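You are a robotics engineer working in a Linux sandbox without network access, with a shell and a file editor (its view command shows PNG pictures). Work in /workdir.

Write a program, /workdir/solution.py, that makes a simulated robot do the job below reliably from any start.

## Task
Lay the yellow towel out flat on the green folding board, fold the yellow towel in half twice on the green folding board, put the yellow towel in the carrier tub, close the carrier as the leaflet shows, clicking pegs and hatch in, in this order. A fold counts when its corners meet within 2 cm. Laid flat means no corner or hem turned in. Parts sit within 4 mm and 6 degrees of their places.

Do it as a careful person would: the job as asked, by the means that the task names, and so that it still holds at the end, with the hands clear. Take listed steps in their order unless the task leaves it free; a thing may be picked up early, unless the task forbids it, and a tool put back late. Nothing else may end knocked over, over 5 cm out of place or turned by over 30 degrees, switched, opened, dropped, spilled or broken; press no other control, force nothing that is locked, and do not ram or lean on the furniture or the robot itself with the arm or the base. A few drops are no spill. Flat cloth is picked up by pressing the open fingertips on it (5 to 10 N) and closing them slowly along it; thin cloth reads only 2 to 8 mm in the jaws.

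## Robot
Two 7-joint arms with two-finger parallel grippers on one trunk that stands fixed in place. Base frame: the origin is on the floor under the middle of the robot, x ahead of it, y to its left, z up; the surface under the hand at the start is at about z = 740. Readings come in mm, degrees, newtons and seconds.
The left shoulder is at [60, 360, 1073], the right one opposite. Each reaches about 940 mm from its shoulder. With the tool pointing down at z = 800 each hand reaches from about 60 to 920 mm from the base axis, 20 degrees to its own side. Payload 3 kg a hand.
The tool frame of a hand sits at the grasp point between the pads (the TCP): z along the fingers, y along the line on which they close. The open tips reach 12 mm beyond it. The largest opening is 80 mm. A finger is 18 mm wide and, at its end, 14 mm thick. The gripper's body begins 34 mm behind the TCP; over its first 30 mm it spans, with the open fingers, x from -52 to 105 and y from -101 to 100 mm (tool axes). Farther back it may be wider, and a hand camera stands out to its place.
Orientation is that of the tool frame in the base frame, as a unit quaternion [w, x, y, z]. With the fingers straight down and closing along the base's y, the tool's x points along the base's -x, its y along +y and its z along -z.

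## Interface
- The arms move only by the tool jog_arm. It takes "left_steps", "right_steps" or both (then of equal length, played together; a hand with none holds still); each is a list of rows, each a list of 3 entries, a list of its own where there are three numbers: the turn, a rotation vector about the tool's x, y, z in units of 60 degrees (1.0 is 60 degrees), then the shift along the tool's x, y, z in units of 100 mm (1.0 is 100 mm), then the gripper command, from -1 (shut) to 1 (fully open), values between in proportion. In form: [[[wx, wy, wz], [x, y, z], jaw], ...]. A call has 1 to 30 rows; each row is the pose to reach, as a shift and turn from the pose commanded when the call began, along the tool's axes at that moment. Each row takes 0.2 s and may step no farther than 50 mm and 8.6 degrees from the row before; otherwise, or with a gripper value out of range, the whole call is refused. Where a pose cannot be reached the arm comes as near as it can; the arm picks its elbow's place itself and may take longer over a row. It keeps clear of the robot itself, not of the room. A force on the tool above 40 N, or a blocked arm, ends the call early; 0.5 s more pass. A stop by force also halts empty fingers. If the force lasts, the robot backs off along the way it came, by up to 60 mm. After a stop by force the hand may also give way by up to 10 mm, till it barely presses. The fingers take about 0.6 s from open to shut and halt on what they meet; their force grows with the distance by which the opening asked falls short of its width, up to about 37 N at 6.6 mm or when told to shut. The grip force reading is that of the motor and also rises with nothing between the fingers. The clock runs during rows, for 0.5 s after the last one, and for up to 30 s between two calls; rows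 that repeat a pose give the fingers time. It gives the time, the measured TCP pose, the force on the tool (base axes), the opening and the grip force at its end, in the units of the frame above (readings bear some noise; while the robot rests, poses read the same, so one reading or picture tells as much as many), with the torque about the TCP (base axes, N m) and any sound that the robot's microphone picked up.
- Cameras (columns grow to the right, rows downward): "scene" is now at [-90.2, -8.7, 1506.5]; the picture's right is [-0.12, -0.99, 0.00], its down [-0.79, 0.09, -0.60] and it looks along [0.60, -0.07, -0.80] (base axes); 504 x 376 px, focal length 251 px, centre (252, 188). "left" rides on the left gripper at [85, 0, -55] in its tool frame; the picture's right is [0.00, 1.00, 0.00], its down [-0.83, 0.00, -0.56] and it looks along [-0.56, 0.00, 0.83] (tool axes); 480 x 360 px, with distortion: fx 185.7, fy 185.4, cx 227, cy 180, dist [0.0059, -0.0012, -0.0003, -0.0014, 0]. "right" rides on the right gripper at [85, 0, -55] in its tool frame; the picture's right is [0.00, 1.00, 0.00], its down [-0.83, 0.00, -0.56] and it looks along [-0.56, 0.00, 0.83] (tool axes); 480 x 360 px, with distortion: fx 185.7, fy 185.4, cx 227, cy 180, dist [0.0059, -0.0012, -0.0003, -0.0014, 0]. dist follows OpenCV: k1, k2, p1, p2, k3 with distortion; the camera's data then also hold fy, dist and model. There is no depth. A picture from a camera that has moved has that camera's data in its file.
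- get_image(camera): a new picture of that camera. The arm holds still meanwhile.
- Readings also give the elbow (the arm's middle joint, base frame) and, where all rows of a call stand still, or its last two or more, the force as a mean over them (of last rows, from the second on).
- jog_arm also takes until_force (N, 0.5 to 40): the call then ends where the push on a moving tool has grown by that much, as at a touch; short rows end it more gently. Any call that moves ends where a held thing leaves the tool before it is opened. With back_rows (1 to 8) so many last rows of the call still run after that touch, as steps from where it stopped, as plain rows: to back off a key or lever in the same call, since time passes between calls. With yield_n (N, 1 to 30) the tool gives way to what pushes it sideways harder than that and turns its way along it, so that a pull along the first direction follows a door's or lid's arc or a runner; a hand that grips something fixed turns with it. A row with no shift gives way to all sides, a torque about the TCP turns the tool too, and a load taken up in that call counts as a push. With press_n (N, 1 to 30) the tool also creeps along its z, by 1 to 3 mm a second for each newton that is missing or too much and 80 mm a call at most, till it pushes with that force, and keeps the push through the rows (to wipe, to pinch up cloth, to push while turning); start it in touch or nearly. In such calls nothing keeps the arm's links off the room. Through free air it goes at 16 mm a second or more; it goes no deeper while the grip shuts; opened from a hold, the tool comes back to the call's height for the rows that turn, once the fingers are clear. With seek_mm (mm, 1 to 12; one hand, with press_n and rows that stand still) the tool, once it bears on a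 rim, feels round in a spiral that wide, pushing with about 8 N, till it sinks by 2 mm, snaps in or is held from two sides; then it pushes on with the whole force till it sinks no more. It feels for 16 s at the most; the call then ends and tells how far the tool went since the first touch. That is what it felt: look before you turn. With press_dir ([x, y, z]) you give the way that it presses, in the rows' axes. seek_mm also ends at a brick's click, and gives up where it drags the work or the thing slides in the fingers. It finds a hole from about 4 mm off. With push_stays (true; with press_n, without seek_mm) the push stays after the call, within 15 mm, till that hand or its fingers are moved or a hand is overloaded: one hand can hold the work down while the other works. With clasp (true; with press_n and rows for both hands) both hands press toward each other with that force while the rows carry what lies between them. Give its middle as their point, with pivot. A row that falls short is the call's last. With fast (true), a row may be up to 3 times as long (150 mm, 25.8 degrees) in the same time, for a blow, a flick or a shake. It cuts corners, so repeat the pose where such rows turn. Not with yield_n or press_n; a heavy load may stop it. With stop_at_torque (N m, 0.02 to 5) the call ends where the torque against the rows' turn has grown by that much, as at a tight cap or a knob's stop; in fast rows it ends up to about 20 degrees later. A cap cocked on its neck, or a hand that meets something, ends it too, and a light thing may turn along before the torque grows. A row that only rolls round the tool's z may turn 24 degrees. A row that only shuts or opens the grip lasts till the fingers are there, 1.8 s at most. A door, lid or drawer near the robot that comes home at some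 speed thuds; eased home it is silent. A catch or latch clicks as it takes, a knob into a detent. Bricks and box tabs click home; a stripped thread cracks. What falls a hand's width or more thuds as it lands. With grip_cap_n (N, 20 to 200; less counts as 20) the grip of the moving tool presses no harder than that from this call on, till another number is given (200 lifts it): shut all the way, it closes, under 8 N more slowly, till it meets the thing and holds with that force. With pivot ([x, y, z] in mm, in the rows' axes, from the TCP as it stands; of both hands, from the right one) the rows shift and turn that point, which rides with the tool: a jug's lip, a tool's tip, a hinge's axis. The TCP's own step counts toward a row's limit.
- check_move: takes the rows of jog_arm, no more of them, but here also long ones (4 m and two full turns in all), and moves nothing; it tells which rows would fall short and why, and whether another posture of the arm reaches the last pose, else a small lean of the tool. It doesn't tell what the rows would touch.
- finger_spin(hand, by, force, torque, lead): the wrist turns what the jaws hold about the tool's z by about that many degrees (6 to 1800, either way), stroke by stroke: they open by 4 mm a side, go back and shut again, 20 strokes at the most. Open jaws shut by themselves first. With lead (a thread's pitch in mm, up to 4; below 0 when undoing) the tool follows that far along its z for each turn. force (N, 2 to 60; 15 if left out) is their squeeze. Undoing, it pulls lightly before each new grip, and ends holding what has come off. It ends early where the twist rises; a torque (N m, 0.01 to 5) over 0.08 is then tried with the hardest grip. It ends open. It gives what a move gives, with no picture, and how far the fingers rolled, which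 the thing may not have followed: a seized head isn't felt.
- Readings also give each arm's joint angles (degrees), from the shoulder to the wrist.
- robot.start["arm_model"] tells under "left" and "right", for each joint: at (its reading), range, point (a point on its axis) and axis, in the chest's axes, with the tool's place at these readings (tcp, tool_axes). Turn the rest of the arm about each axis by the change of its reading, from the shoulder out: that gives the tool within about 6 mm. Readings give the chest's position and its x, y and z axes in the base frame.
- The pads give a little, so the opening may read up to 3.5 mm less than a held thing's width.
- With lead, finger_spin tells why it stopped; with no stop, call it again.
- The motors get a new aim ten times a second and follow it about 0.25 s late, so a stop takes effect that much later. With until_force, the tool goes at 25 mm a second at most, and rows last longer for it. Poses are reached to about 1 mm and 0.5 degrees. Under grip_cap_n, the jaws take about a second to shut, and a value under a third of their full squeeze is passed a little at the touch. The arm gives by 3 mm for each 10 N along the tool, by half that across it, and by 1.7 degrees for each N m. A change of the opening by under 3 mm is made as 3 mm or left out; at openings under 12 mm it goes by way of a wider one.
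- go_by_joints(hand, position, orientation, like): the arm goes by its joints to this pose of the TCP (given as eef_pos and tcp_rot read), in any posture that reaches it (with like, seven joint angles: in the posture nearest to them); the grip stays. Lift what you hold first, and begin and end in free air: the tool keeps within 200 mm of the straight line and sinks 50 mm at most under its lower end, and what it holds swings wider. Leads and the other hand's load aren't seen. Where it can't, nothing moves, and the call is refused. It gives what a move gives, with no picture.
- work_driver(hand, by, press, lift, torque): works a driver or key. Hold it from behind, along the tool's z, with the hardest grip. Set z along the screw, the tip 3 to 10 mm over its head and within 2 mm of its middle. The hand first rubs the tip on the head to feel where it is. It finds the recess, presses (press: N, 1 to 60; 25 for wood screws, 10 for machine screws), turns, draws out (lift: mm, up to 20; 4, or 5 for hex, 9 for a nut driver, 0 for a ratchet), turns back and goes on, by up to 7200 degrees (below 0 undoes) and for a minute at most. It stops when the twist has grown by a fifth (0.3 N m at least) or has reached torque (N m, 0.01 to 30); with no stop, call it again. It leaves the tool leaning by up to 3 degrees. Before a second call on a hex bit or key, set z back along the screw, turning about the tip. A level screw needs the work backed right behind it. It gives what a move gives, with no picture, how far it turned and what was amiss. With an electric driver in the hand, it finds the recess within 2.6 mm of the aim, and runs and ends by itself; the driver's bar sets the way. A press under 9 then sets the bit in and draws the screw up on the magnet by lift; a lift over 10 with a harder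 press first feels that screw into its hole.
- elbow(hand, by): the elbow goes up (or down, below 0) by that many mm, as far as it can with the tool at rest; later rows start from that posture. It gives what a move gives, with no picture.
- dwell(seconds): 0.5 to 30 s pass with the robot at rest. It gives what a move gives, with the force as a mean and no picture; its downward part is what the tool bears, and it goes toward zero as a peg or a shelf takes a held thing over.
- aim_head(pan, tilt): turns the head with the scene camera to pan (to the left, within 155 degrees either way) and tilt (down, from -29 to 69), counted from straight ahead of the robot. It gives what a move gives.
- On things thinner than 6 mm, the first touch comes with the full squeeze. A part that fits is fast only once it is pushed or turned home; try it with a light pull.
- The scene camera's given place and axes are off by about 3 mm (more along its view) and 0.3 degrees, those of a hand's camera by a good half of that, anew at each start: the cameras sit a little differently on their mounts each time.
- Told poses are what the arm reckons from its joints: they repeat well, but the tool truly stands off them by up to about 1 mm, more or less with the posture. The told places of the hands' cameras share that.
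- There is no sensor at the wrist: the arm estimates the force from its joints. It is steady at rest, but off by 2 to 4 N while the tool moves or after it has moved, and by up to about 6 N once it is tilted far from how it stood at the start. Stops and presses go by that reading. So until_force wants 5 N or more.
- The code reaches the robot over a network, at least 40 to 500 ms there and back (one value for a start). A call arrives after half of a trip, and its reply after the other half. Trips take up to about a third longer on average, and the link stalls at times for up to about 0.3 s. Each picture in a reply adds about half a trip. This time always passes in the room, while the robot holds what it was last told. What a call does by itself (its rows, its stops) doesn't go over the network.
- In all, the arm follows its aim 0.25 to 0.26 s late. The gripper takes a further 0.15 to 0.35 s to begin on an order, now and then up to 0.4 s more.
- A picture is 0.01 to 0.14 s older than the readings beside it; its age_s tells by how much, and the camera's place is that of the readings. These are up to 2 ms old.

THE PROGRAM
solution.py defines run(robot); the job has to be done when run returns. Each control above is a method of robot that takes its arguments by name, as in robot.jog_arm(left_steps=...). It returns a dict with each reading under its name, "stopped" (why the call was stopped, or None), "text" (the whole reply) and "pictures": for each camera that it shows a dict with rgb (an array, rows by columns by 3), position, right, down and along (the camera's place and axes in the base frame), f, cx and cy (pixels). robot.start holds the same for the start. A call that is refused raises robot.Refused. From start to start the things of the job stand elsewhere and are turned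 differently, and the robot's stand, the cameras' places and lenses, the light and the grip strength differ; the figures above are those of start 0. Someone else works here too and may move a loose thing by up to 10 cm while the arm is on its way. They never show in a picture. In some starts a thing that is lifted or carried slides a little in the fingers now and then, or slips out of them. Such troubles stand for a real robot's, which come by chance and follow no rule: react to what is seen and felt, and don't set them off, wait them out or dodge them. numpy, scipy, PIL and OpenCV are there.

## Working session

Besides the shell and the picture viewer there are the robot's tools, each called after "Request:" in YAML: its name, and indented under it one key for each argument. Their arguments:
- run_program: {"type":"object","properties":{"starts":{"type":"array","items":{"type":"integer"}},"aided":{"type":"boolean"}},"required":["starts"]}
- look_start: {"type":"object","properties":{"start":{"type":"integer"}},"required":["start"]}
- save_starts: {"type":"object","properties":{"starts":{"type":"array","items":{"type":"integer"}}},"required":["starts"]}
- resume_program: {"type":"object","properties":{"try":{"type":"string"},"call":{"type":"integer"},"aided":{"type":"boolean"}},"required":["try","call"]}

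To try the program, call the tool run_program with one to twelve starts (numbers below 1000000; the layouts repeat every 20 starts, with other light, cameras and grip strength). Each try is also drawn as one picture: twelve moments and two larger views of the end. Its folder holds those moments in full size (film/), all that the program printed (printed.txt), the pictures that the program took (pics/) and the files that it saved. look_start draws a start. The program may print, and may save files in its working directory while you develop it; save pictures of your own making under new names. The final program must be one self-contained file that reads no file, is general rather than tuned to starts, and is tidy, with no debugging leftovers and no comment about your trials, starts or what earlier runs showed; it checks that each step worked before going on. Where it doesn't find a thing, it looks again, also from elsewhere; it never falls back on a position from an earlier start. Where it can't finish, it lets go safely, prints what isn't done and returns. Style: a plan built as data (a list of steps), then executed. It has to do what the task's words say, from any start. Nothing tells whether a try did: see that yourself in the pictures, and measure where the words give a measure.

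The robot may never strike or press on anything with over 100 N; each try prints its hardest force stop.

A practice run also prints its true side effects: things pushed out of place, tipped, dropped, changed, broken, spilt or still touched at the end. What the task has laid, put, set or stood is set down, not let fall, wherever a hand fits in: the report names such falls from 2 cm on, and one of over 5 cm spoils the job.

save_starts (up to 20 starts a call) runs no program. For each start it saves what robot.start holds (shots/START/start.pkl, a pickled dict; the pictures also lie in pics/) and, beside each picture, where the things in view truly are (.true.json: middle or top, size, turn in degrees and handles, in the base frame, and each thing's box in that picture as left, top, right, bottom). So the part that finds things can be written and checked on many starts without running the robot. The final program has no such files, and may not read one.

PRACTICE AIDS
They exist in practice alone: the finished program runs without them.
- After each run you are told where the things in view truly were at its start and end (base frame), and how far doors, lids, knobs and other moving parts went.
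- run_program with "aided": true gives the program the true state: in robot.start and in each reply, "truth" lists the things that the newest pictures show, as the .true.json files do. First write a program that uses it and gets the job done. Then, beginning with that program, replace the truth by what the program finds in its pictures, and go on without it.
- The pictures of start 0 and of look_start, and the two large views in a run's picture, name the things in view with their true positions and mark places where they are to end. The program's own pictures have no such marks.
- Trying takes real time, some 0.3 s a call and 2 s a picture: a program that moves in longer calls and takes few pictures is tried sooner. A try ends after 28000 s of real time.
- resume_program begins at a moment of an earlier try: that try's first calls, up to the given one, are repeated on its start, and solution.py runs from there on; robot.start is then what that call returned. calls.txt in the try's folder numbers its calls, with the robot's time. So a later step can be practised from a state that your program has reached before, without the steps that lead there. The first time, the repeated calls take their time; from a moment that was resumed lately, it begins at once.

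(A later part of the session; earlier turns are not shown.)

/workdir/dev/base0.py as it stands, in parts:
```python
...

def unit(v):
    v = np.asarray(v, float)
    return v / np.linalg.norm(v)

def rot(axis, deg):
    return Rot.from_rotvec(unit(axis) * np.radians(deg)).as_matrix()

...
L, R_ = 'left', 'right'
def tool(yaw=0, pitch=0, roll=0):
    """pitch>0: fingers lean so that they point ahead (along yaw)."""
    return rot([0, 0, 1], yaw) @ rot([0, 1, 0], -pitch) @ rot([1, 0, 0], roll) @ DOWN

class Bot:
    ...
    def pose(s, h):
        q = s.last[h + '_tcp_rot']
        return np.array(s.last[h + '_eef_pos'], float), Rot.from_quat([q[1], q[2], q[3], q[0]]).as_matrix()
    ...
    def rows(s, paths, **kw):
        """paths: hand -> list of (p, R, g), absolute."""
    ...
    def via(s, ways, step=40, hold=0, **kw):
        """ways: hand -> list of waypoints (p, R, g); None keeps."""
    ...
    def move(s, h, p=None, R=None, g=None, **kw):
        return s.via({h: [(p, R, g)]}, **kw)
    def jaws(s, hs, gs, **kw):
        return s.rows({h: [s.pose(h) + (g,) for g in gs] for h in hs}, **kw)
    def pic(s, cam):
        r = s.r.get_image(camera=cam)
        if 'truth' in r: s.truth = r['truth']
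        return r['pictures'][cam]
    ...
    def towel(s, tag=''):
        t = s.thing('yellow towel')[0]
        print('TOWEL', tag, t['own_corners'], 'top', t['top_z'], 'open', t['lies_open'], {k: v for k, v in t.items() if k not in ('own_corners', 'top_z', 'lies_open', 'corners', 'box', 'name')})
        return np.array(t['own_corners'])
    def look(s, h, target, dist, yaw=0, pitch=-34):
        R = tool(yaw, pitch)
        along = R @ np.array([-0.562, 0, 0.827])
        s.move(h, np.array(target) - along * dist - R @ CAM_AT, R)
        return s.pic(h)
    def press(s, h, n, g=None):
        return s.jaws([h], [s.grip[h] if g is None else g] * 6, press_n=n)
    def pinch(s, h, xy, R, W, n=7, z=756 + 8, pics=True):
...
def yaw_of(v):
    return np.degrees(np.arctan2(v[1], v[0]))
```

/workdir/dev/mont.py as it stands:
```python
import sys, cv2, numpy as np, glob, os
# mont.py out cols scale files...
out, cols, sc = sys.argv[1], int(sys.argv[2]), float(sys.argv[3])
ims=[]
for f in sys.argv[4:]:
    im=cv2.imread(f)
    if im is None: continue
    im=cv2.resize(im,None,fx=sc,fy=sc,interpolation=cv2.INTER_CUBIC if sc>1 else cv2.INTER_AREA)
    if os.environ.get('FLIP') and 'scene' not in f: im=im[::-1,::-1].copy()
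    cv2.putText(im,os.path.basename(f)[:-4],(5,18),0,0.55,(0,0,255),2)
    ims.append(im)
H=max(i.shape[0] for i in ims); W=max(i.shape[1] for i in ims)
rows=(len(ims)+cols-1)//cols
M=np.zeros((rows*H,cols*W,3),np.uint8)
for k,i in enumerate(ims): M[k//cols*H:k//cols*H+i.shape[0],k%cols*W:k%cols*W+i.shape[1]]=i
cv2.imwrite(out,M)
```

View /workdir/v/a.png

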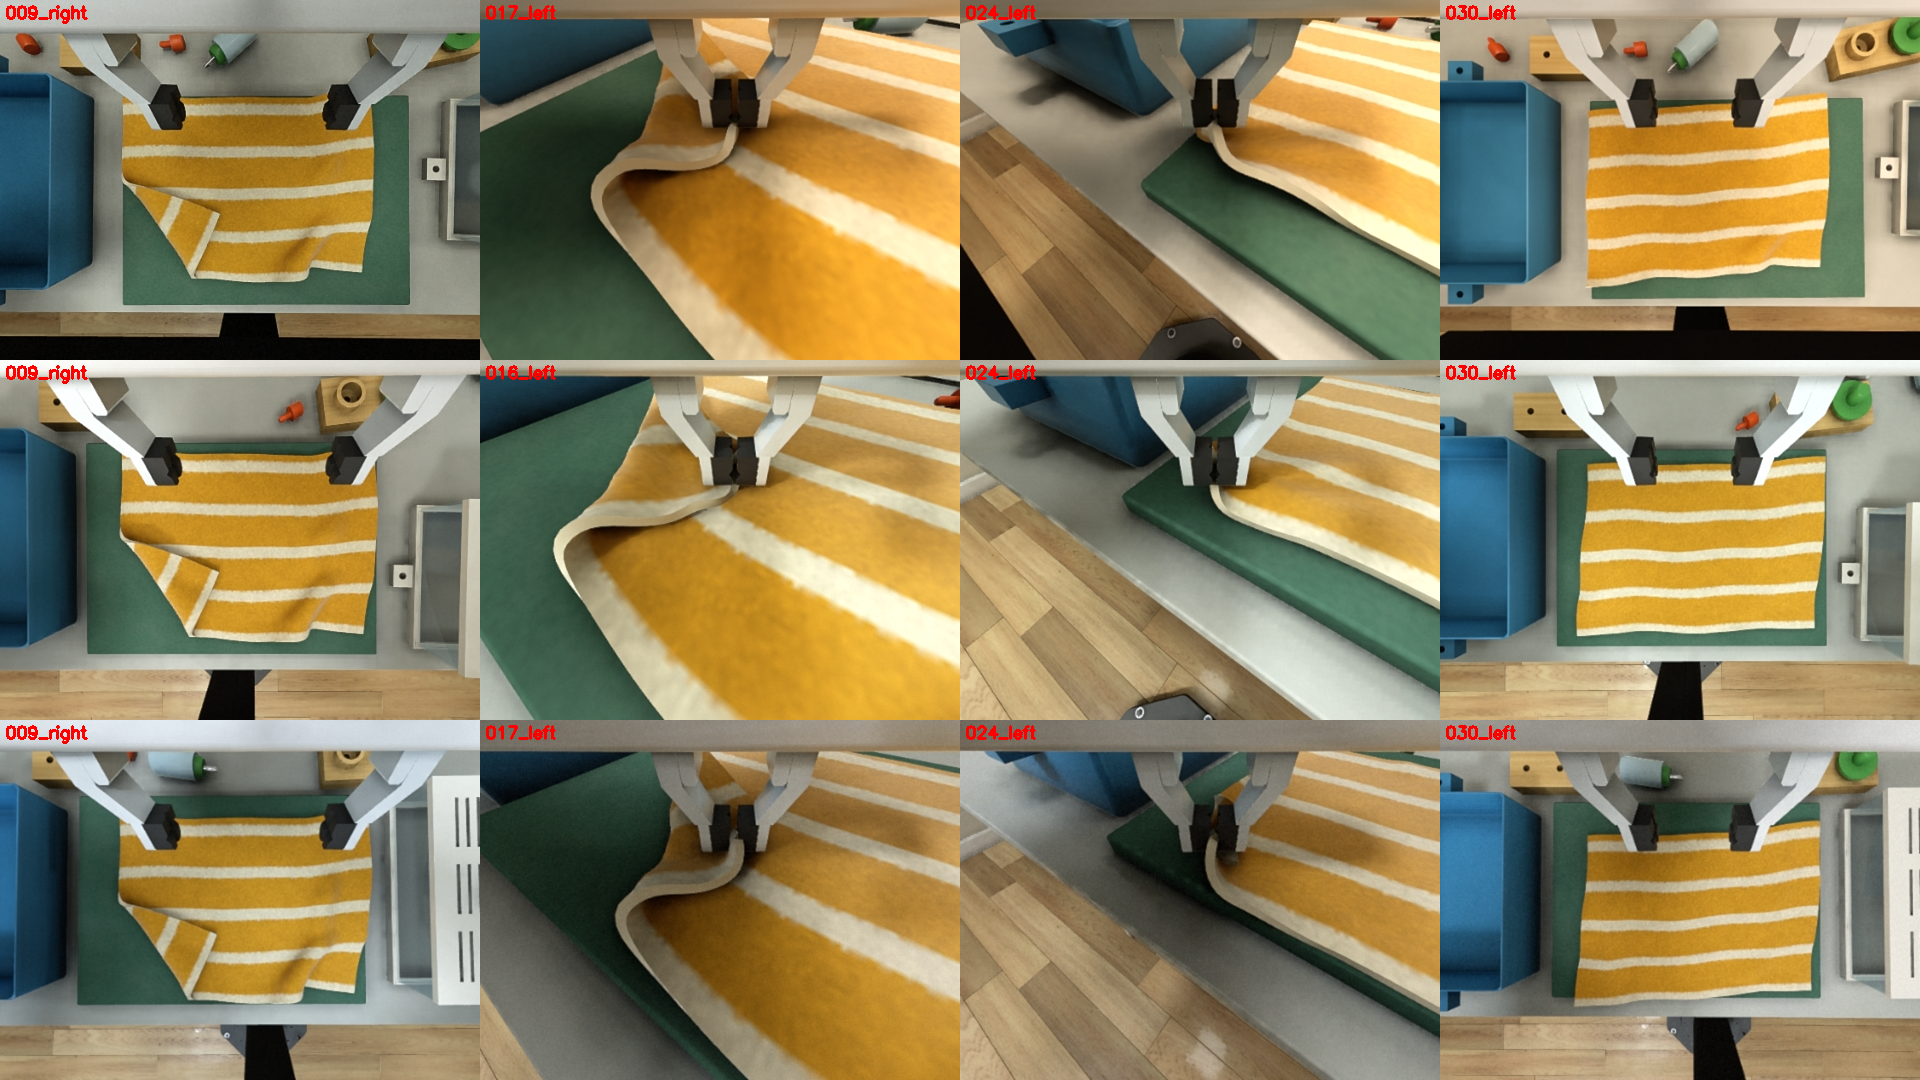

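```bash
cd /workdir/dev
python3 - <<'EOF'
s=open('base0.py').read()
s=s.replace("def unit(v):","def print(*a):\n    with open('log.txt', 'a') as f: f.write(' '.join(str(x) for x in a) + '\\n')\n\ndef unit(v):",1)
s+='''
def flatten(b):
    C = b.towel()
    fr, fl, fc, nr = C
    ex = unit(fr - nr); ey = np.cross([0, 0, 1], ex)
    mid = (fr + nr) / 2 + ey * 12 - ex * 25
    Rr = tool(yaw_of(ex) - 90)
    b.via({L: [([fc[0] + 20, fc[1] + 200, 950], tool(0), 40)], R_: [([mid[0], mid[1], 830], Rr, 80)]})
    b.move(R_, [mid[0], mid[1], 775], step=20)
    b.press(R_, 6)
    b.move(R_, b.pose(R_)[0] - ey * 52, step=6, press_n=6)
    b.move(R_, b.pose(R_)[0] + [0, 0, 60], step=20)
    b.move(R_, [450, -350, 950], tool(0))
    goal = fl - ex * 258
    u = unit((goal - fc) * [1, 1, 0])
    b.pinch(L, fc + u * 10, tool(yaw_of(u) - 90), 30, n=6, pics=False)
    p, _ = b.pose(L)
    D = np.linalg.norm((goal - fc)[:2]) - 20
    b.via({L: [(p + [0, 0, 25],), (p + u * D * 0.5 + [0, 0, 55],), (p + u * D + [0, 0, 10],)]}, step=15)
    b.move(L, g=40, hold=3)
    b.move(L, b.pose(L)[0] + u * 10 + [0, 0, 60], step=20)
    b.pic('scene')
    return b.towel('flat')
def both_pinch(b, P, Rs, W, n=6, z=759):
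    b.via({h: [([P[h][0], P[h][1], z + 50], Rs[h], W), ([P[h][0], P[h][1], z + 15], Rs[h], W)] for h in P}, step=30)
    b.jaws(list(P), [W] * 6, press_n=n)
    for k in range(4):
        o = max(b.last[h + '_opening'] for h in P)
        r = b.jaws(list(P), list(np.arange(o - 3.5, 0, -3.5)) + [0] * 4, press_n=n)
        if not r['stopped']: break
def arc(p, q, H, lift=8, n=14):
    p, q = np.array(p, float), np.array(q, float)
    return [p + (q - p) * (1 - np.cos(t)) / 2 + [0, 0, H * np.sin(t) + lift * t / np.pi] for t in np.linspace(0, np.pi, n + 1)[1:]]
'''
open('base0.py','w').write(s)
EOF
cat > e4.py <<'EOF'
def run(robot):
    b = Bot(robot)
    var = {672: 0, 613: 1, 665: 2, 666: 3, 680: 4, 635: 5}[int(b.towel()[0][0])]
    fr, fl, nl, nr = flatten(b)
    ex = unit((fr + fl - nr - nl) * [1, 1, 0]); ey = np.cross([0, 0, 1], ex); y0 = yaw_of(ex)
    # (inset x, inset y, yaw, W)
    ix, iy, yaw, W = [(7, 7, 45, 30), (10, 12, 90, 30), (12, 10, 0, 30), (5, 12, 90, 30), (10, 10, 45, 30), (16, 12, 90, 30)][var]
    P = {L: nl + ex * ix - ey * iy, R_: nr + ex * ix + ey * iy}
    Rs = {L: tool(y0 + yaw), R_: tool(y0 - yaw)}
    both_pinch(b, P, Rs, W)
    b.pic(L); b.pic(R_); b.towel('pinched')
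    Q = {L: fl - ex * ix - ey * iy, R_: fr - ex * ix + ey * iy}
    paths = {}
    for h in P:
        p = b.pose(h)[0]; q = np.array([Q[h][0], Q[h][1], p[2]])
        paths[h] = [(x, Rs[h], 0) for x in arc(p, q, 95, 14, 20)]
    b.rows(paths)
    b.pic(L); b.towel('over')
    b.jaws([L, R_], [30] * 4)
    b.via({h: [(b.pose(h)[0] + ex * 8 + [0, 0, 50],)] for h in P}, step=15)
    b.via({L: [([450, 400, 950], tool(0))], R_: [([450, -200, 950], tool(0))]})
    b.look(R_, (fr + fl) / 2 - ex * 60, 240)
    fr, fl, nl, nr = b.towel('fold1')
    print('GAP', np.linalg.norm(fl - nl).round(1), np.linalg.norm(fr - nr).round(1))
    # second fold: right end onto left
    a = (fr + nr) / 2; c = (fl + nl) / 2
    ey = unit((c - a) * [1, 1, 0]); ex = np.cross(ey, [0, 0, 1]); y0 = yaw_of(ex)
    along, iy, W, roll, n = [(55, 10, 30, 0, 6), (55, 10, 40, -10, 8), (55, 25, 60, 0, 10), (55, 5, 40, -15, 8), (30, 10, 40, -10, 8), (55, 0, 50, -10, 8)][var]
    Rr = tool(y0, 0, -roll)
    both_pinch(b, {R_: a - ex * along + ey * iy}, {R_: Rr}, W, n, 767)
    b.pic(R_); b.towel('pinched2')
    p = b.pose(R_)[0]; q = c - ex * along - ey * iy; q[2] = p[2]
    A = arc(p, q, 120, 22, 24)
    b.move(R_, A[1], tool(y0), step=10)
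    b.rows({R_: [(x, tool(y0), 0) for x in A[2:10]]})
    b.pic(R_); b.towel('half2')
    b.rows({R_: [(x, tool(y0), 0) for x in A[10:]]})
    b.pic(R_); b.towel('over2')
    b.jaws([R_], [40] * 4)
    b.move(R_, b.pose(R_)[0] + ey * 8 + [0, 0, 60], step=15)
    b.look(R_, c - ex * 60 - ey * 90, 200)
    C = b.towel('fold2')
    print('GAP', max(np.linalg.norm(x - y) for x in C for y in C))
EOF
cat base0.py e4.py > ../solution.py
```

```text
(no output)
```

Request:
run_program:
  starts: [1,10,6,4,19,16]
  aided: true

```text
start 1: the program ran to its end; ended at 69 s after 39 calls; force stops 0; side effects: none; picture: runs/005_start1/film.png
truly, at the start (base frame, mm): yellow towel middle [541.0, -67.0, 764.0], its own corners [[672.0, -204.0, 759.0], [666.0, 101.0, 759.0], [501.0, -34.0, 764.0], [415.0, -198.0, 759.0]], 77% lying open; green folding board top [533.0, -50.0, 756.0], turned 90.0 degrees; carrier tub top [548.0, 278.0, 744.0], turned -90.0 degrees; carrier cover middle [488.0, -441.0, 795.0], turned -1.0 degrees; drinking bottle middle [801.0, -411.0, 757.0], turned 103.0 degrees; cover peg middle [838.0, 141.0, 750.0], turned 162.0 degrees; cover peg middle [725.0, -134.0, 750.0], turned 121.0 degrees; feeding hatch middle [745.0, -279.0, 776.0], turned 97.0 degrees; carrier tub middle [548.0, 278.0, 771.0], turned -90.0 degrees; peg block middle [735.0, 163.0, 751.0], turned -90.0 degrees; green folding board middle [533.0, -50.0, 748.0], turned -90.0 degrees; bottle block middle [741.0, -246.0, 757.0], turned -83.0 degrees
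truly, at the end (base frame, mm): yellow towel middle [627.0, 12.0, 769.0], its own corners [[718.0, -12.0, 767.0], [658.0, 103.0, 759.0], [694.0, 102.0, 750.0], [686.0, 117.0, 762.0]], 31% lying open; green folding board top [533.0, -50.0, 756.0], turned 90.0 degrees; carrier tub top [548.0, 278.0, 744.0], turned -90.0 degrees; carrier cover middle [488.0, -441.0, 795.0], turned -1.0 degrees; cover peg middle [838.0, 141.0, 750.0], turned 162.0 degrees; cover peg middle [725.0, -134.0, 750.0], turned 121.0 degrees; green folding board middle [533.0, -50.0, 748.0], turned -90.0 degrees; peg block middle [735.0, 163.0, 751.0], turned -90.0 degrees; carrier tub middle [548.0, 278.0, 771.0], turned -90.0 degrees; leaflet middle [912.0, -126.0, 873.0], turned -95.0 degrees; bottle block middle [741.0, -246.0, 757.0], turned -83.0 degrees

start 10: the program ran to its end; ended at 83 s after 39 calls; force stops 0; side effects: none; picture: runs/005_start10/film.png
truly, at the start (base frame, mm): yellow towel middle [485.0, -55.0, 764.0], its own corners [[613.0, -196.0, 759.0], [615.0, 109.0, 759.0], [446.0, -21.0, 764.0], [355.0, -182.0, 759.0]], 76% lying open; green folding board top [481.0, -53.0, 756.0], turned 91.0 degrees; carrier tub top [498.0, 278.0, 744.0], turned -90.0 degrees; carrier cover middle [502.0, -449.0, 795.0], turned -174.0 degrees; drinking bottle middle [690.0, -158.0, 757.0], turned 116.0 degrees; cover peg middle [694.0, -33.0, 750.0], turned -150.0 degrees; cover peg middle [767.0, 145.0, 750.0], turned 22.0 degrees; feeding hatch middle [700.0, -315.0, 776.0], turned 87.0 degrees; peg block middle [685.0, 163.0, 751.0], turned -90.0 degrees; carrier tub middle [498.0, 278.0, 771.0], turned -90.0 degrees; green folding board middle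 [481.0, -53.0, 748.0], turned -89.0 degrees; bottle block middle [701.0, -282.0, 757.0], turned -93.0 degrees; leaflet middle [866.0, -141.0, 873.0], turned -94.0 degrees
truly, at the end (base frame, mm): yellow towel middle [550.0, -56.0, 762.0], its own corners [[605.0, -235.0, 759.0], [599.0, 116.0, 759.0], [627.0, 117.0, 759.0], [608.0, -233.0, 771.0]], 54% lying open; green folding board top [481.0, -53.0, 756.0], turned 91.0 degrees; carrier tub top [498.0, 278.0, 744.0], turned -90.0 degrees; carrier cover middle [503.0, -450.0, 795.0], turned -174.0 degrees; drinking bottle middle [690.0, -158.0, 757.0], turned 116.0 degrees; cover peg middle [694.0, -33.0, 750.0], turned -150.0 degrees; cover peg middle [767.0, 145.0, 750.0], turned 22.0 degrees; green folding board middle [481.0, -53.0, 748.0], turned -89.0 degrees; peg block middle [685.0, 163.0, 751.0], turned -90.0 degrees; carrier tub middle [498.0, 278.0, 771.0], turned -90.0 degrees; leaflet middle [866.0, -141.0, 873.0], turned -94.0 degrees; bottle block middle [701.0, -282.0, 757.0], turned -93.0 degrees

start 6: the program ran to its end; ended at 80 s after 39 calls; force stops 0; side effects: none; picture: runs/005_start6/film.png
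truly, at the start (base frame, mm): yellow towel middle [537.0, -95.0, 764.0], its own corners [[665.0, -235.0, 759.0], [666.0, 70.0, 759.0], [498.0, -61.0, 764.0], [408.0, -223.0, 759.0]], 76% lying open; green folding board top [538.0, -102.0, 756.0], turned 90.0 degrees; carrier tub top [548.0, 228.0, 744.0], turned -90.0 degrees; carrier cover middle [553.0, -537.0, 795.0], turned -176.0 degrees; drinking bottle middle [743.0, 16.0, 757.0], turned 135.0 degrees; cover peg middle [774.0, 193.0, 750.0], turned 43.0 degrees; cover peg middle [741.0, -111.0, 750.0], turned -50.0 degrees; feeding hatch middle [751.0, -356.0, 776.0], turned 93.0 degrees; bottle block middle [750.0, -323.0, 757.0], turned -87.0 degrees; green folding board middle [538.0, -102.0, 748.0], turned -90.0 degrees; carrier tub middle [548.0, 228.0, 771.0], turned -90.0 degrees; peg block middle [735.0, 113.0, 751.0], turned -90.0 degrees; leaflet middle [921.0, -74.0, 873.0], turned -87.0 degrees
truly, at the end (base frame, mm): yellow towel middle [627.0, 6.0, 775.0], its own corners [[627.0, 8.0, 785.0], [651.0, 70.0, 759.0], [627.0, 55.0, 770.0], [703.0, 23.0, 811.0]], 22% lying open; green folding board top [538.0, -102.0, 756.0], turned 90.0 degrees; carrier tub top [548.0, 228.0, 744.0], turned -90.0 degrees; carrier cover middle [553.0, -537.0, 795.0], turned -176.0 degrees; drinking bottle middle [743.0, 16.0, 757.0], turned 135.0 degrees; cover peg middle [774.0, 193.0, 750.0], turned 43.0 degrees; cover peg middle [741.0, -111.0, 750.0], turned -50.0 degrees; green folding board middle [538.0, -102.0, 748.0], turned -90.0 degrees; peg block middle [735.0, 113.0, 751.0], turned -90.0 degrees; carrier tub middle [548.0, 228.0, 771.0], turned -90.0 degrees; leaflet middle [921.0, -74.0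, 873.0], turned -87.0 degrees; bottle block middle [750.0, -323.0, 757.0], turned -87.0 degrees

start 4: the program ran to its end; ended at 71 s after 39 calls; force stops 0; side effects: none; picture: runs/005_start4/film.png
truly, at the start (base frame, mm): yellow towel middle [529.0, -53.0, 764.0], its own corners [[666.0, -186.0, 759.0], [649.0, 119.0, 759.0], [489.0, -21.0, 764.0], [408.0, -188.0, 759.0]], 78% lying open; green folding board top [525.0, -53.0, 756.0], turned 92.0 degrees; carrier tub top [548.0, 278.0, 744.0], turned -90.0 degrees; carrier cover middle [505.0, -450.0, 795.0], turned 102.0 degrees; drinking bottle middle [766.0, -143.0, 757.0], turned 57.0 degrees; cover peg middle [756.0, 49.0, 750.0], turned 151.0 degrees; cover peg middle [740.0, -13.0, 750.0], turned -149.0 degrees; feeding hatch middle [751.0, -320.0, 776.0], turned 94.0 degrees; carrier tub middle [548.0, 278.0, 771.0], turned -90.0 degrees; bottle block middle [748.0, -287.0, 757.0], turned -86.0 degrees; green folding board middle [525.0, -53.0, 748.0], turned -88.0 degrees; peg block middle [735.0, 163.0, 751.0], turned -90.0 degrees
truly, at the end (base frame, mm): yellow towel middle [521.0, -52.0, 759.0], its own corners [[659.0, -228.0, 759.0], [641.0, 122.0, 759.0], [388.0, 123.0, 760.0], [404.0, -231.0, 763.0]], 99% lying open; green folding board top [525.0, -53.0, 756.0], turned 92.0 degrees; carrier tub top [548.0, 278.0, 744.0], turned -90.0 degrees; carrier cover middle [505.0, -450.0, 795.0], turned 102.0 degrees; drinking bottle middle [766.0, -143.0, 757.0], turned 57.0 degrees; green folding board middle [525.0, -53.0, 748.0], turned -88.0 degrees; carrier tub middle [548.0, 278.0, 771.0], turned -90.0 degrees; peg block middle [735.0, 163.0, 751.0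], turned -90.0 degrees; leaflet middle [913.0, -80.0, 873.0], turned -93.0 degrees

start 19: the program ran to its end; ended at 81 s after 40 calls; force stops 1, the hardest at 40 N; side effects: none; picture: runs/005_start19/film.png
truly, at the start (base frame, mm): yellow towel middle [544.0, -45.0, 764.0], its own corners [[680.0, -178.0, 759.0], [665.0, 126.0, 759.0], [504.0, -13.0, 764.0], [422.0, -179.0, 759.0]], 77% lying open; green folding board top [529.0, -61.0, 756.0], turned 90.0 degrees; carrier tub top [548.0, 278.0, 744.0], turned -90.0 degrees; carrier cover middle [536.0, -394.0, 795.0], turned -92.0 degrees; drinking bottle middle [792.0, -394.0, 757.0], turned -50.0 degrees; cover peg middle [743.0, 63.0, 750.0], turned 177.0 degrees; cover peg middle [721.0, -102.0, 750.0], turned -34.0 degrees; feeding hatch middle [735.0, -300.0, 776.0], turned 90.0 degrees; peg block middle [735.0, 163.0, 751.0], turned -90.0 degrees; carrier tub middle [548.0, 278.0, 771.0], turned -90.0 degrees; green folding board middle [529.0, -61.0, 748.0], turned -90.0 degrees; bottle block middle [735.0, -267.0, 757.0], turned -90.0 degrees; leaflet middle [906.0, -53.0, 873.0], turned -96.0 degrees
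truly, at the end (base frame, mm): yellow towel middle [536.0, -45.0, 759.0], its own corners [[676.0, -215.0, 759.0], [657.0, 129.0, 759.0], [402.0, 129.0, 762.0], [422.0, -223.0, 759.0]], 100% lying open; green folding board top [529.0, -61.0, 756.0], turned 90.0 degrees; carrier tub top [548.0, 278.0, 744.0], turned -90.0 degrees; carrier cover middle [537.0, -394.0, 795.0], turned -92.0 degrees; cover peg middle [743.0, 63.0, 750.0], turned 177.0 degrees; feeding hatch middle [735.0, -300.0, 776.0], turned 90.0 degrees; green folding board middle [529.0, -61.0, 748.0], turned -90.0 degrees; carrier tub middle [548.0, 278.0, 771.0], turned -90.0 degrees; peg block middle [735.0, 163.0, 751.0], turned -90.0 degrees; bottle block middle [735.0, -267.0, 757.0], turned -90.0 degrees; leaflet middle [906.0, -53.0, 873.0], turned -96.0 degrees

start 16: the program ran to its end; ended at 117 s after 41 calls; force stops 1, the hardest at 47 N; side effects: none; picture: runs/005_start16/film.png
truly, at the start (base frame, mm): yellow towel middle [499.0, -77.0, 764.0], its own corners [[635.0, -210.0, 759.0], [620.0, 95.0, 759.0], [459.0, -45.0, 764.0], [378.0, -211.0, 759.0]], 78% lying open; green folding board top [482.0, -107.0, 756.0], turned 89.0 degrees; carrier tub top [498.0, 228.0, 744.0], turned -90.0 degrees; carrier cover middle [493.0, -453.0, 795.0], turned -91.0 degrees; drinking bottle middle [734.0, -164.0, 757.0], turned -4.0 degrees; cover peg middle [710.0, -73.0, 750.0], turned 44.0 degrees; cover peg middle [692.0, 22.0, 750.0], turned -47.0 degrees; feeding hatch middle [685.0, -350.0, 776.0], turned 90.0 degrees; carrier tub middle [498.0, 228.0, 771.0], turned -90.0 degrees; peg block middle [685.0, 113.0, 751.0], turned -90.0 degrees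; bottle block middle [685.0, -317.0, 757.0], turned -90.0 degrees; green folding board middle [482.0, -107.0, 748.0], turned -91.0 degrees; leaflet middle [849.0, -30.0, 873.0], turned -90.0 degrees
truly, at the end (base frame, mm): yellow towel middle [532.0, -64.0, 763.0], its own corners [[623.0, -255.0, 759.0], [611.0, 99.0, 759.0], [583.0, 112.0, 776.0], [388.0, -179.0, 759.0]], 64% lying open; green folding board top [483.0, -107.0, 756.0], turned 89.0 degrees; carrier tub top [499.0, 249.0, 744.0], turned -86.0 degrees; carrier cover middle [493.0, -453.0, 795.0], turned -91.0 degrees; drinking bottle middle [734.0, -164.0, 757.0], turned -4.0 degrees; cover peg middle [692.0, 22.0, 750.0], turned -47.0 degrees; peg block middle [685.0, 113.0, 751.0], turned -90.0 degrees; green folding board middle [483.0, -107.0, 748.0], turned -91.0 degrees; carrier tub middle [499.0, 249.0, 771.0], turned -86.0 degrees; leaflet middle [849.0, -30.0, 873.0], turned -90.0 degrees; bottle block middle [685.0, -317.0, 757.0], turned -90.0 degrees
```

```bash
cd /workdir/runs; for s in 1 10 6 4 19 16; do echo == $s; grep -h -e TOWEL -e '|' -e GAP 005_start$s/log.txt | tail -n +2| sed 's/\.0//g; s/{.*//; s/, /,/g'; grep -h ' g [123][0-9]' 005_start$s/log.txt | grep -o 'op [0-9.]*' | tr '\n' ' '; done
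```

```text
== 1
TOWEL  [[672,-204,759],[666,101,759],[501,-34,764],[415,-198,759]] top 794 open 0.77 
TOWEL flat [[667,-244,759],[659,104,759],[406,113,765],[410,-236,759]] top 765 open 0.98 
TOWEL pinched [[664,-247,759],[658,104,759],[414,106,760],[418,-229,761]] top 763 open 0.99 
TOWEL over [[663,-248,758],[658,104,758],[652,98,772],[660,-239,772]] top 779 open 0.46 
TOWEL fold1 [[663,-247,759],[658,104,759],[695,102,751],[698,-247,760]] top 778 open 0.57 
GAP 37.9 35
TOWEL pinched2 [[663,-248,759],[658,103,759],[695,102,751],[691,-250,759]] top 780 open 0.57 
TOWEL half2 [[696,-199,785],[658,103,759],[695,102,751],[693,-120,901]] top 901 open 0.44 
TOWEL over2 [[718,-12,767],[658,103,759],[694,102,750],[681,116,769]] top 814 open 0.31 
    | right hand out of reach,approached as far as the arm can: row 5 (row 5: the arm is stretched; short by 7 mm and 3 degrees)
TOWEL fold2 [[718,-12,767],[658,103,759],[694,102,750],[686,117,762]] top 813 open 0.31 
GAP 1330375934536586
op 2.4 op  op 2.4 op  op 2.4 op  op 2.7 op  op 2.4 op  op 2.7 op  op 2.7 op  op 2.4 op  op 2.4 op  op 2.4 op  == 10
TOWEL  [[613,-196,759],[615,109,759],[446,-21,764],[355,-182,759]] top 794 open 0.76 
TOWEL flat [[606,-233,759],[607,113,759],[354,130,765],[350,-220,759]] top 765 open 0.99 
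TOWEL pinched [[605,-235,759],[600,116,759],[364,126,766],[359,-220,763]] top 766 open 0.99 
TOWEL over [[605,-235,759],[599,116,759],[596,111,777],[597,-233,775]] top 784 open 0.5 
TOWEL fold1 [[605,-235,759],[599,116,759],[627,117,759],[608,-233,771]] top 777 open 0.54 
GAP 28 12.5
TOWEL pinched2 [[605,-235,759],[599,116,759],[627,117,759],[608,-233,771]] top 777 open 0.54 
TOWEL half2 [[605,-235,759],[599,116,759],[627,117,759],[608,-233,771]] top 777 open 0.54 
TOWEL over2 [[605,-235,759],[599,116,759],[627,117,759],[608,-233,771]] top 777 open 0.54 
TOWEL fold2 [[605,-235,759],[599,116,759],[627,117,759],[608,-233,771]] top 777 open 0.54 
GAP 352.68682992139077
op 2.6 op  op 2.6 op  op 4.5 op  op 2.9 op  op 2.6 op  op 0.0 op  op 0.0 op  op 0.0 op  op 0.0 op  == 6
TOWEL  [[665,-235,759],[666,70,759],[498,-61,764],[408,-223,759]] top 794 open 0.76 
TOWEL flat [[659,-272,759],[659,72,759],[407,89,765],[402,-261,759]] top 765 open 0.99 
TOWEL pinched [[653,-276,759],[654,77,759],[411,76,760],[407,-248,757]] top 771 open 0.95 
TOWEL over [[650,-276,759],[653,78,759],[639,65,771],[637,-260,767]] top 783 open 0.43 
TOWEL fold1 [[650,-276,759],[653,78,759],[632,70,775],[640,-267,769]] top 776 open 0.44 
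GAP 27.6 16.8
TOWEL pinched2 [[634,-280,759],[652,73,759],[629,63,775],[633,-275,781]] top 788 open 0.42 
TOWEL half2 [[595,-176,876],[651,70,759],[627,55,775],[596,-201,848]] top 914 open 0.33 
TOWEL over2 [[613,8,780],[651,70,759],[627,55,768],[698,17,813]] top 815 open 0.21 
TOWEL fold2 [[627,8,785],[651,70,759],[627,55,770],[703,23,811]] top 816 open 0.22 
GAP 929234495874236
op 2.6 op  op 2.3 op  op 4.0 op  op 3.0 op  op 3.6 op  op 3.0 op  op 8.6 op  op 7.3 op  op 7.3 op  op 7.3 op  == 4
TOWEL  [[666,-186,759],[649,119,759],[489,-21,764],[408,-188,759]] top 794 open 0.78 
TOWEL flat [[661,-224,759],[641,122,759],[388,124,765],[404,-225,759]] top 765 open 0.99 
TOWEL pinched [[660,-227,759],[641,122,759],[391,122,758],[408,-225,760]] top 765 open 0.98 
    | stopped in row 3 (left hand): the held thing left the tool; the commanded pose is now the measured one
TOWEL over [[659,-228,759],[641,122,759],[388,123,760],[416,-225,793]] top 793 open 0.98 
TOWEL fold1 [[659,-228,759],[641,122,759],[388,123,760],[402,-231,763]] top 763 open 0.99 
GAP 253 257
TOWEL pinched2 [[659,-228,759],[641,122,759],[388,123,760],[404,-231,763]] top 763 open 0.98 
TOWEL half2 [[659,-228,759],[641,122,759],[388,123,760],[404,-231,763]] top 763 open 0.99 
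TOWEL over2 [[659,-228,759],[641,122,759],[388,123,760],[404,-231,763]] top 763 open 0.99 
TOWEL fold2 [[659,-228,759],[641,122,759],[388,123,760],[404,-231,763]] top 763 open 0.99 
GAP 443.4444722848623
op 2.4 op  op 2.4 op  op 2.4 op  op 1.6 op  op 1.4 op  op 0.0 op  op 0.0 op  op 0.0 op  op 0.0 op  == 19
TOWEL  [[680,-178,759],[665,126,759],[504,-13,764],[422,-179,759]] top 794 open 0.77 
TOWEL flat [[673,-197,761],[657,129,759],[404,132,765],[420,-218,759]] top 782 open 0.98 
    | stopped in row 6 (left hand): the held thing left the tool; the commanded pose is now the measured one
TOWEL pinched [[676,-215,759],[657,129,759],[414,124,757],[431,-207,757]] top 767 open 0.99 
    | stopped in row 3 (left hand): the held thing left the tool; the commanded pose is now the measured one
TOWEL over [[676,-215,759],[657,129,759],[403,129,762],[440,-207,794]] top 803 open 1 
TOWEL fold1 [[676,-215,759],[657,129,759],[402,129,762],[422,-223,759]] top 764 open 1 
GAP 255 254.1
    | stops so far: 1,the hardest at 40 N
    | stopped in row 10 (right hand): the force on the tool passed its limit at 40 N (the readings are from after the stop); the commanded pose is now the measured one
    | stops so far: 1,the hardest at 40 N
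    | stops so far: 1,the hardest at 40 N
TOWEL pinched2 [[676,-215,759],[657,129,759],[402,129,762],[422,-223,759]] top 764 open 1 
    | stops so far: 1,the hardest at 40 N
    | stops so far: 1,the hardest at 40 N
TOWEL half2 [[676,-215,759],[657,129,759],[402,129,762],[422,-223,759]] top 764 open 1 
    | stops so far: 1,the hardest at 40 N
TOWEL over2 [[676,-215,759],[657,129,759],[402,129,762],[422,-223,759]] top 764 open 1 
    | stops so far: 1,the hardest at 40 N
    | stops so far: 1,the hardest at 40 N
    | stops so far: 1,the hardest at 40 N
TOWEL fold2 [[676,-215,759],[657,129,759],[402,129,762],[422,-223,759]] top 764 open 1 
GAP 439.7965438700036
op 0.0 op  op 3.4 op  op 0.0 op  op 3.4 op  op 0.0 op  op 0.0 op  op 0.0 op  op 0.0 op  == 16
TOWEL  [[635,-210,759],[620,95,759],[459,-45,764],[378,-211,759]] top 794 open 0.78 
TOWEL flat [[631,-247,759],[611,98,759],[358,100,765],[375,-249,759]] top 765 open 0.99 
    | stopped in row 3 (left hand): the held thing left the tool; the commanded pose is now the measured one
    | stopped in row 4 (right hand): the held thing left the tool; the commanded pose is now the measured one
TOWEL pinched [[630,-249,759],[611,98,759],[374,101,758],[378,-249,757]] top 768 open 0.98 
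TOWEL over [[627,-253,759],[611,98,759],[593,99,770],[385,-181,759]] top 780 open 0.65 
TOWEL fold1 [[627,-253,759],[611,98,759],[583,111,777],[386,-180,759]] top 781 open 0.66 
GAP 35.7 251.8
TOWEL pinched2 [[624,-254,759],[611,99,759],[583,112,776],[392,-181,771]] top 786 open 0.64 
    | stopped in row 3 (right hand): the held thing left the tool; the commanded pose is now the measured one
TOWEL half2 [[623,-255,759],[611,99,759],[583,112,776],[388,-179,759]] top 785 open 0.64 
    | stops so far: 1,the hardest at 47 N
    | stopped in row 14 (right hand): the force on the tool passed its limit at 47 N (the readings are from after the stop); the commanded pose is now the measured one
TOWEL over2 [[623,-255,759],[611,99,759],[583,112,776],[388,-179,759]] top 785 open 0.64 
    | stops so far: 1,the hardest at 47 N
    | stops so far: 1,the hardest at 47 N
    | stops so far: 1,the hardest at 47 N
TOWEL fold2 [[623,-255,759],[611,99,759],[583,112,776],[388,-179,759]] top 785 open 0.64 
GAP 369.56460869515087
op 3.0 op  op 2.7 op  op 7.8 op  op 7.8 op  op 0.0 op  op 7.8 op  op 0.0 op  op 2.4 op  
```

```bash
cd /workdir/runs; A=(); for s in 1 10 6; do F=($(ls 005_start$s/pics/*.png | grep -v /000)); A+=(${F[1]} ${F[3]} ${F[4]} ${F[5]} ${F[6]}); done; for s in 4 19; do F=($(ls 005_start$s/pics/*.png | grep -v /000)); A+=(${F[1]} ${F[2]}); done; F=($(ls 005_start6/pics/*.png | grep -v /000)); A+=(${F[8]}); FLIP=1 python3 /workdir/dev/mont.py /workdir/v/a.png 5 0.83 ${A[@]}
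```

```text
(no output)
```

View /workdir/v/a.png

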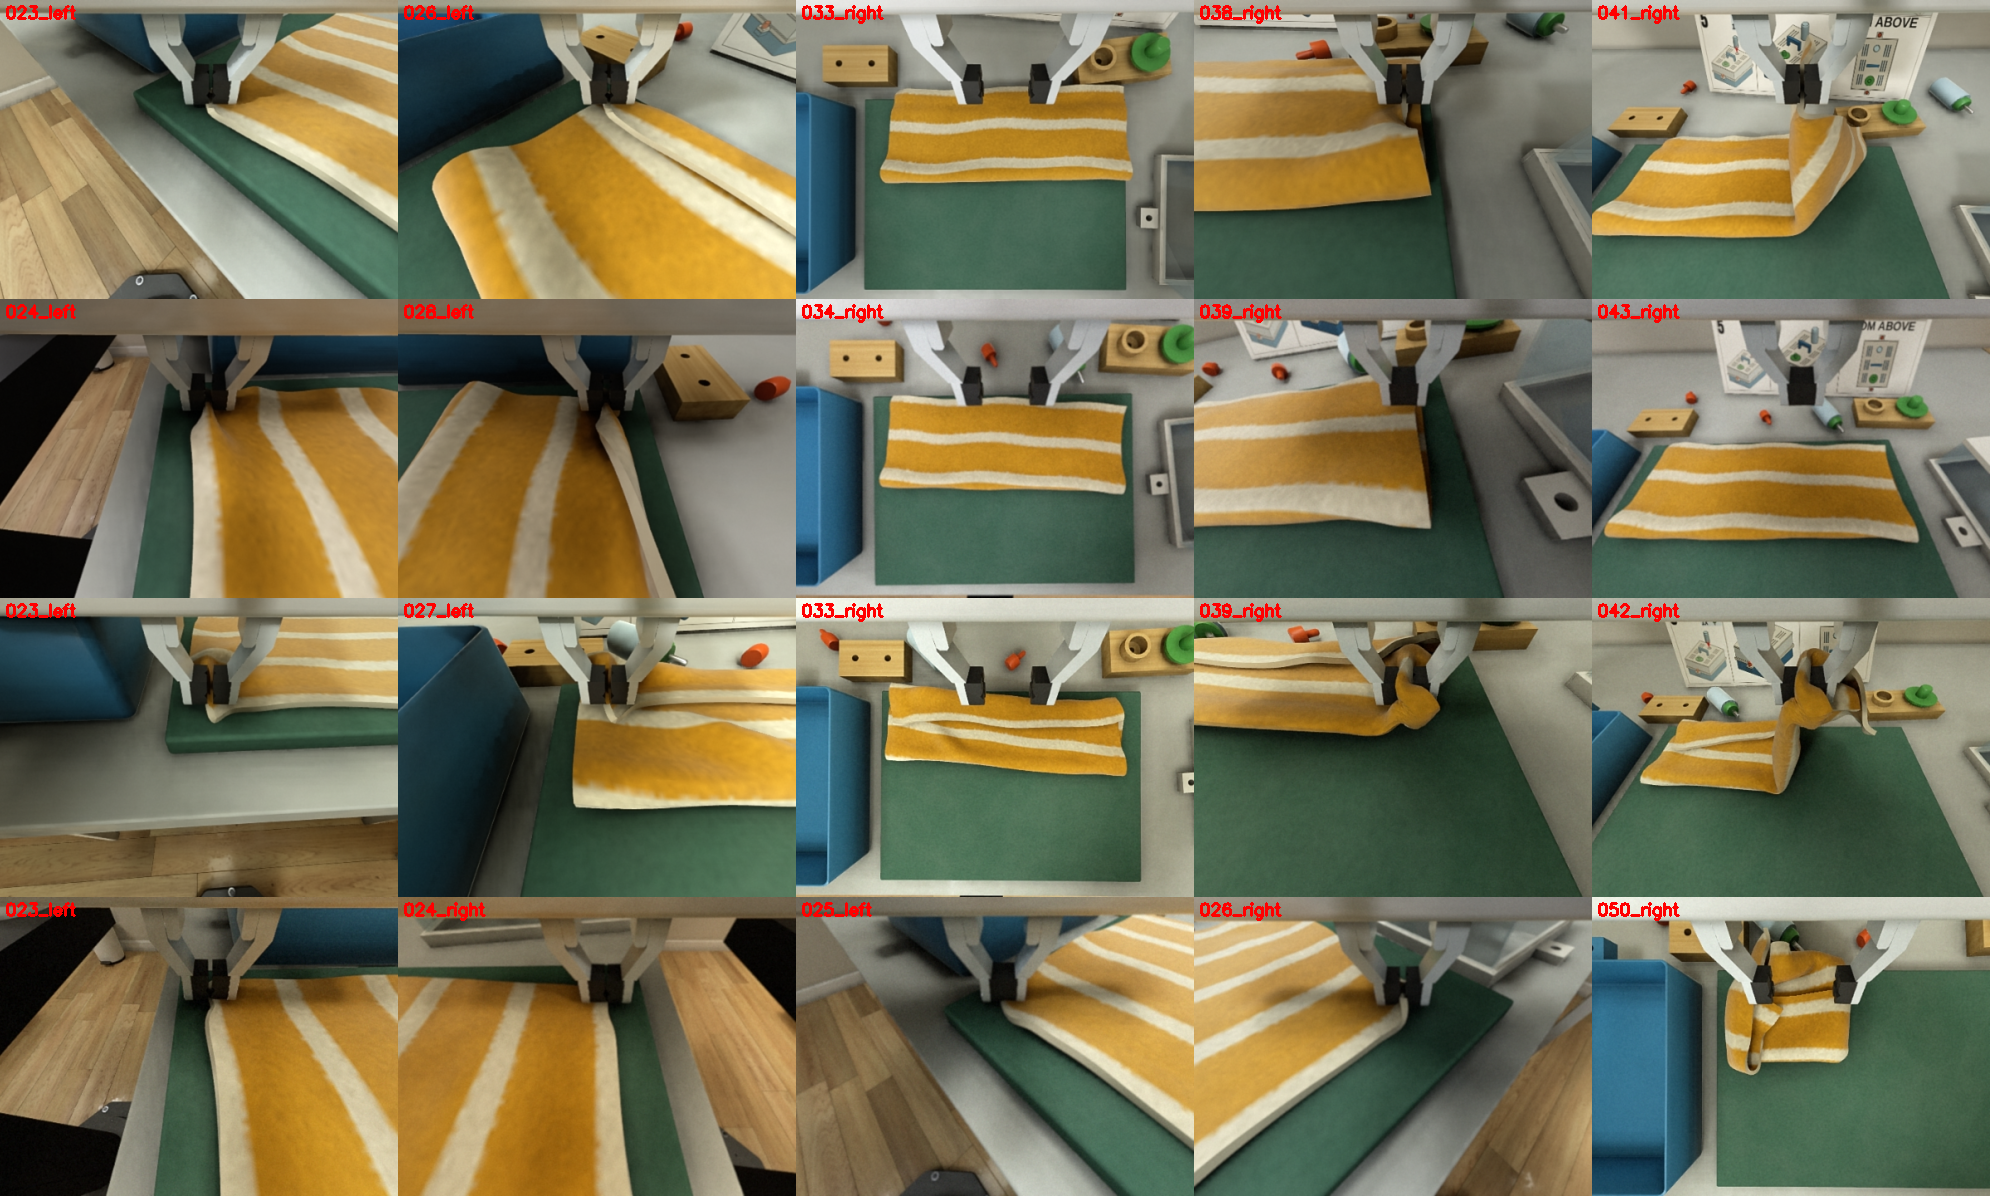

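```bash
cd /workdir/dev
cat >> base0.py <<'EOF'
def lay_path(top, d, H, z_end, R0, tilt, drag=35, n=14):
    """from hanging at `top` (ends just clear), lay along d."""
    ax = np.cross([0, 0, 1], d)
    out = [(top + d * drag * k / 4 + [0, 0, -22 * k / 4], R0, 0) for k in range(1, 5)]
    s = out[-1][0]; h = s[2] - z_end
    for t in np.linspace(0, 1, n + 1)[1:]:
        out.append((s + d * H * (0.5 * t + 0.5 * np.sin(t * np.pi / 2)) + [0, 0, -h * t], rot(ax, tilt * t) @ R0, 0))
    return out
EOF
cat > e5.py <<'EOF'
def run(robot):
    b = Bot(robot)
    var = {672: 0, 613: 1, 665: 2, 666: 3, 680: 4, 635: 5}[int(b.towel()[0][0])]
    W1, iy, tilt, W2, n2 = [(44, 25, 0, 80, 10), (60, 30, 20, 80, 7), (44, 45, 20, 60, 10), (60, 60, 0, 80, 15)][var]
    fr, fl, nl, nr = flatten(b)
    ex = unit((fr + fl - nr - nl) * [1, 1, 0]); ey = np.cross([0, 0, 1], ex); y0 = yaw_of(ex)
    P = {L: (nl + fl) / 2 - ey * iy, R_: (nr + fr) / 2 + ey * iy}
    Rs = {L: tool(y0 + 90), R_: tool(y0 - 90)}
    both_pinch(b, P, Rs, W1, 7)
    b.pic(L); b.towel('pinched')
    top = {h: np.array([*(P[h] - ex * 70)[:2], 756 + 12 + 125]) for h in P}
    b.via({h: [(b.pose(h)[0] + [0, 0, 90],), (top[h],)] for h in P}, step=15)
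    b.pic(L); b.towel('hung')
    b.rows({h: lay_path(top[h], ex, 105, 756 + 12 + 12, Rs[h], tilt) for h in P})
    b.pic(L); b.towel('laid')
    b.jaws([L, R_], [12, 24, 36, 36, 36])
    b.via({h: [(b.pose(h)[0] - b.pose(h)[1][:, 2] * 60,)] for h in P}, step=15)
    b.via({L: [([450, 400, 950], tool(0))], R_: [([450, -200, 950], tool(0))]})
    b.look(R_, (fr + nl) / 2, 240)
    fr, fl, nl, nr = b.towel('fold1')
    print('GAP', np.linalg.norm(fl - nl).round(1), np.linalg.norm(fr - nr).round(1))
    a = (fr + nr) / 2; c = (fl + nl) / 2
    ey = unit((c - a) * [1, 1, 0]); ex = np.cross(ey, [0, 0, 1]); y0 = yaw_of(ex)
    m = (a + c) / 2 + ex * 58
    Rl = tool(y0)
    b.move(R_, [480, -330, 900], tool(0))
    both_pinch(b, {L: m}, {L: Rl}, W2, n2, 769)
    b.pic(L); b.towel('pinched2')
    top = np.array([*(m - ey * 90)[:2], 756 + 12 + 170])
    b.via({L: [(b.pose(L)[0] + [0, 0, 120],), (top,)]}, step=15)
    b.pic(L); b.pic('scene'); b.towel('hung2')
    b.rows({L: lay_path(top, ey, 145, 756 + 12 + 16, Rl, tilt, n=18)})
    b.pic(L); b.towel('laid2')
    b.jaws([L], [20, 35, 50, 50, 50])
    b.move(L, b.pose(L)[0] - b.pose(L)[1][:, 2] * 70, step=15)
    b.look(L, m, 200)
    C = b.towel('fold2')
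    print('GAP', round(max(np.linalg.norm(x - y) for x in C for y in C), 1))
EOF
cat base0.py e5.py > ../solution.py; cat > tl.sh <<'EOF'
#!/bin/bash
for d in /workdir/runs/$1_*; do echo; echo == $d; grep -h -e TOWEL -e '| stopped' -e GAP $d/log.txt | tail -n +${2:-2} | sed 's/\.0,/,/g; s/\.0]/]/g; s/{.*//; s/, /,/g; s/; the comm.*//; s/TOWEL //'; grep -h ' g [123][0-9]\.' $d/log.txt | grep -o ' op [0-9.]*' | tr -d '\nop'; done
EOF
chmod +x tl.sh
```

```text
(no output)
```

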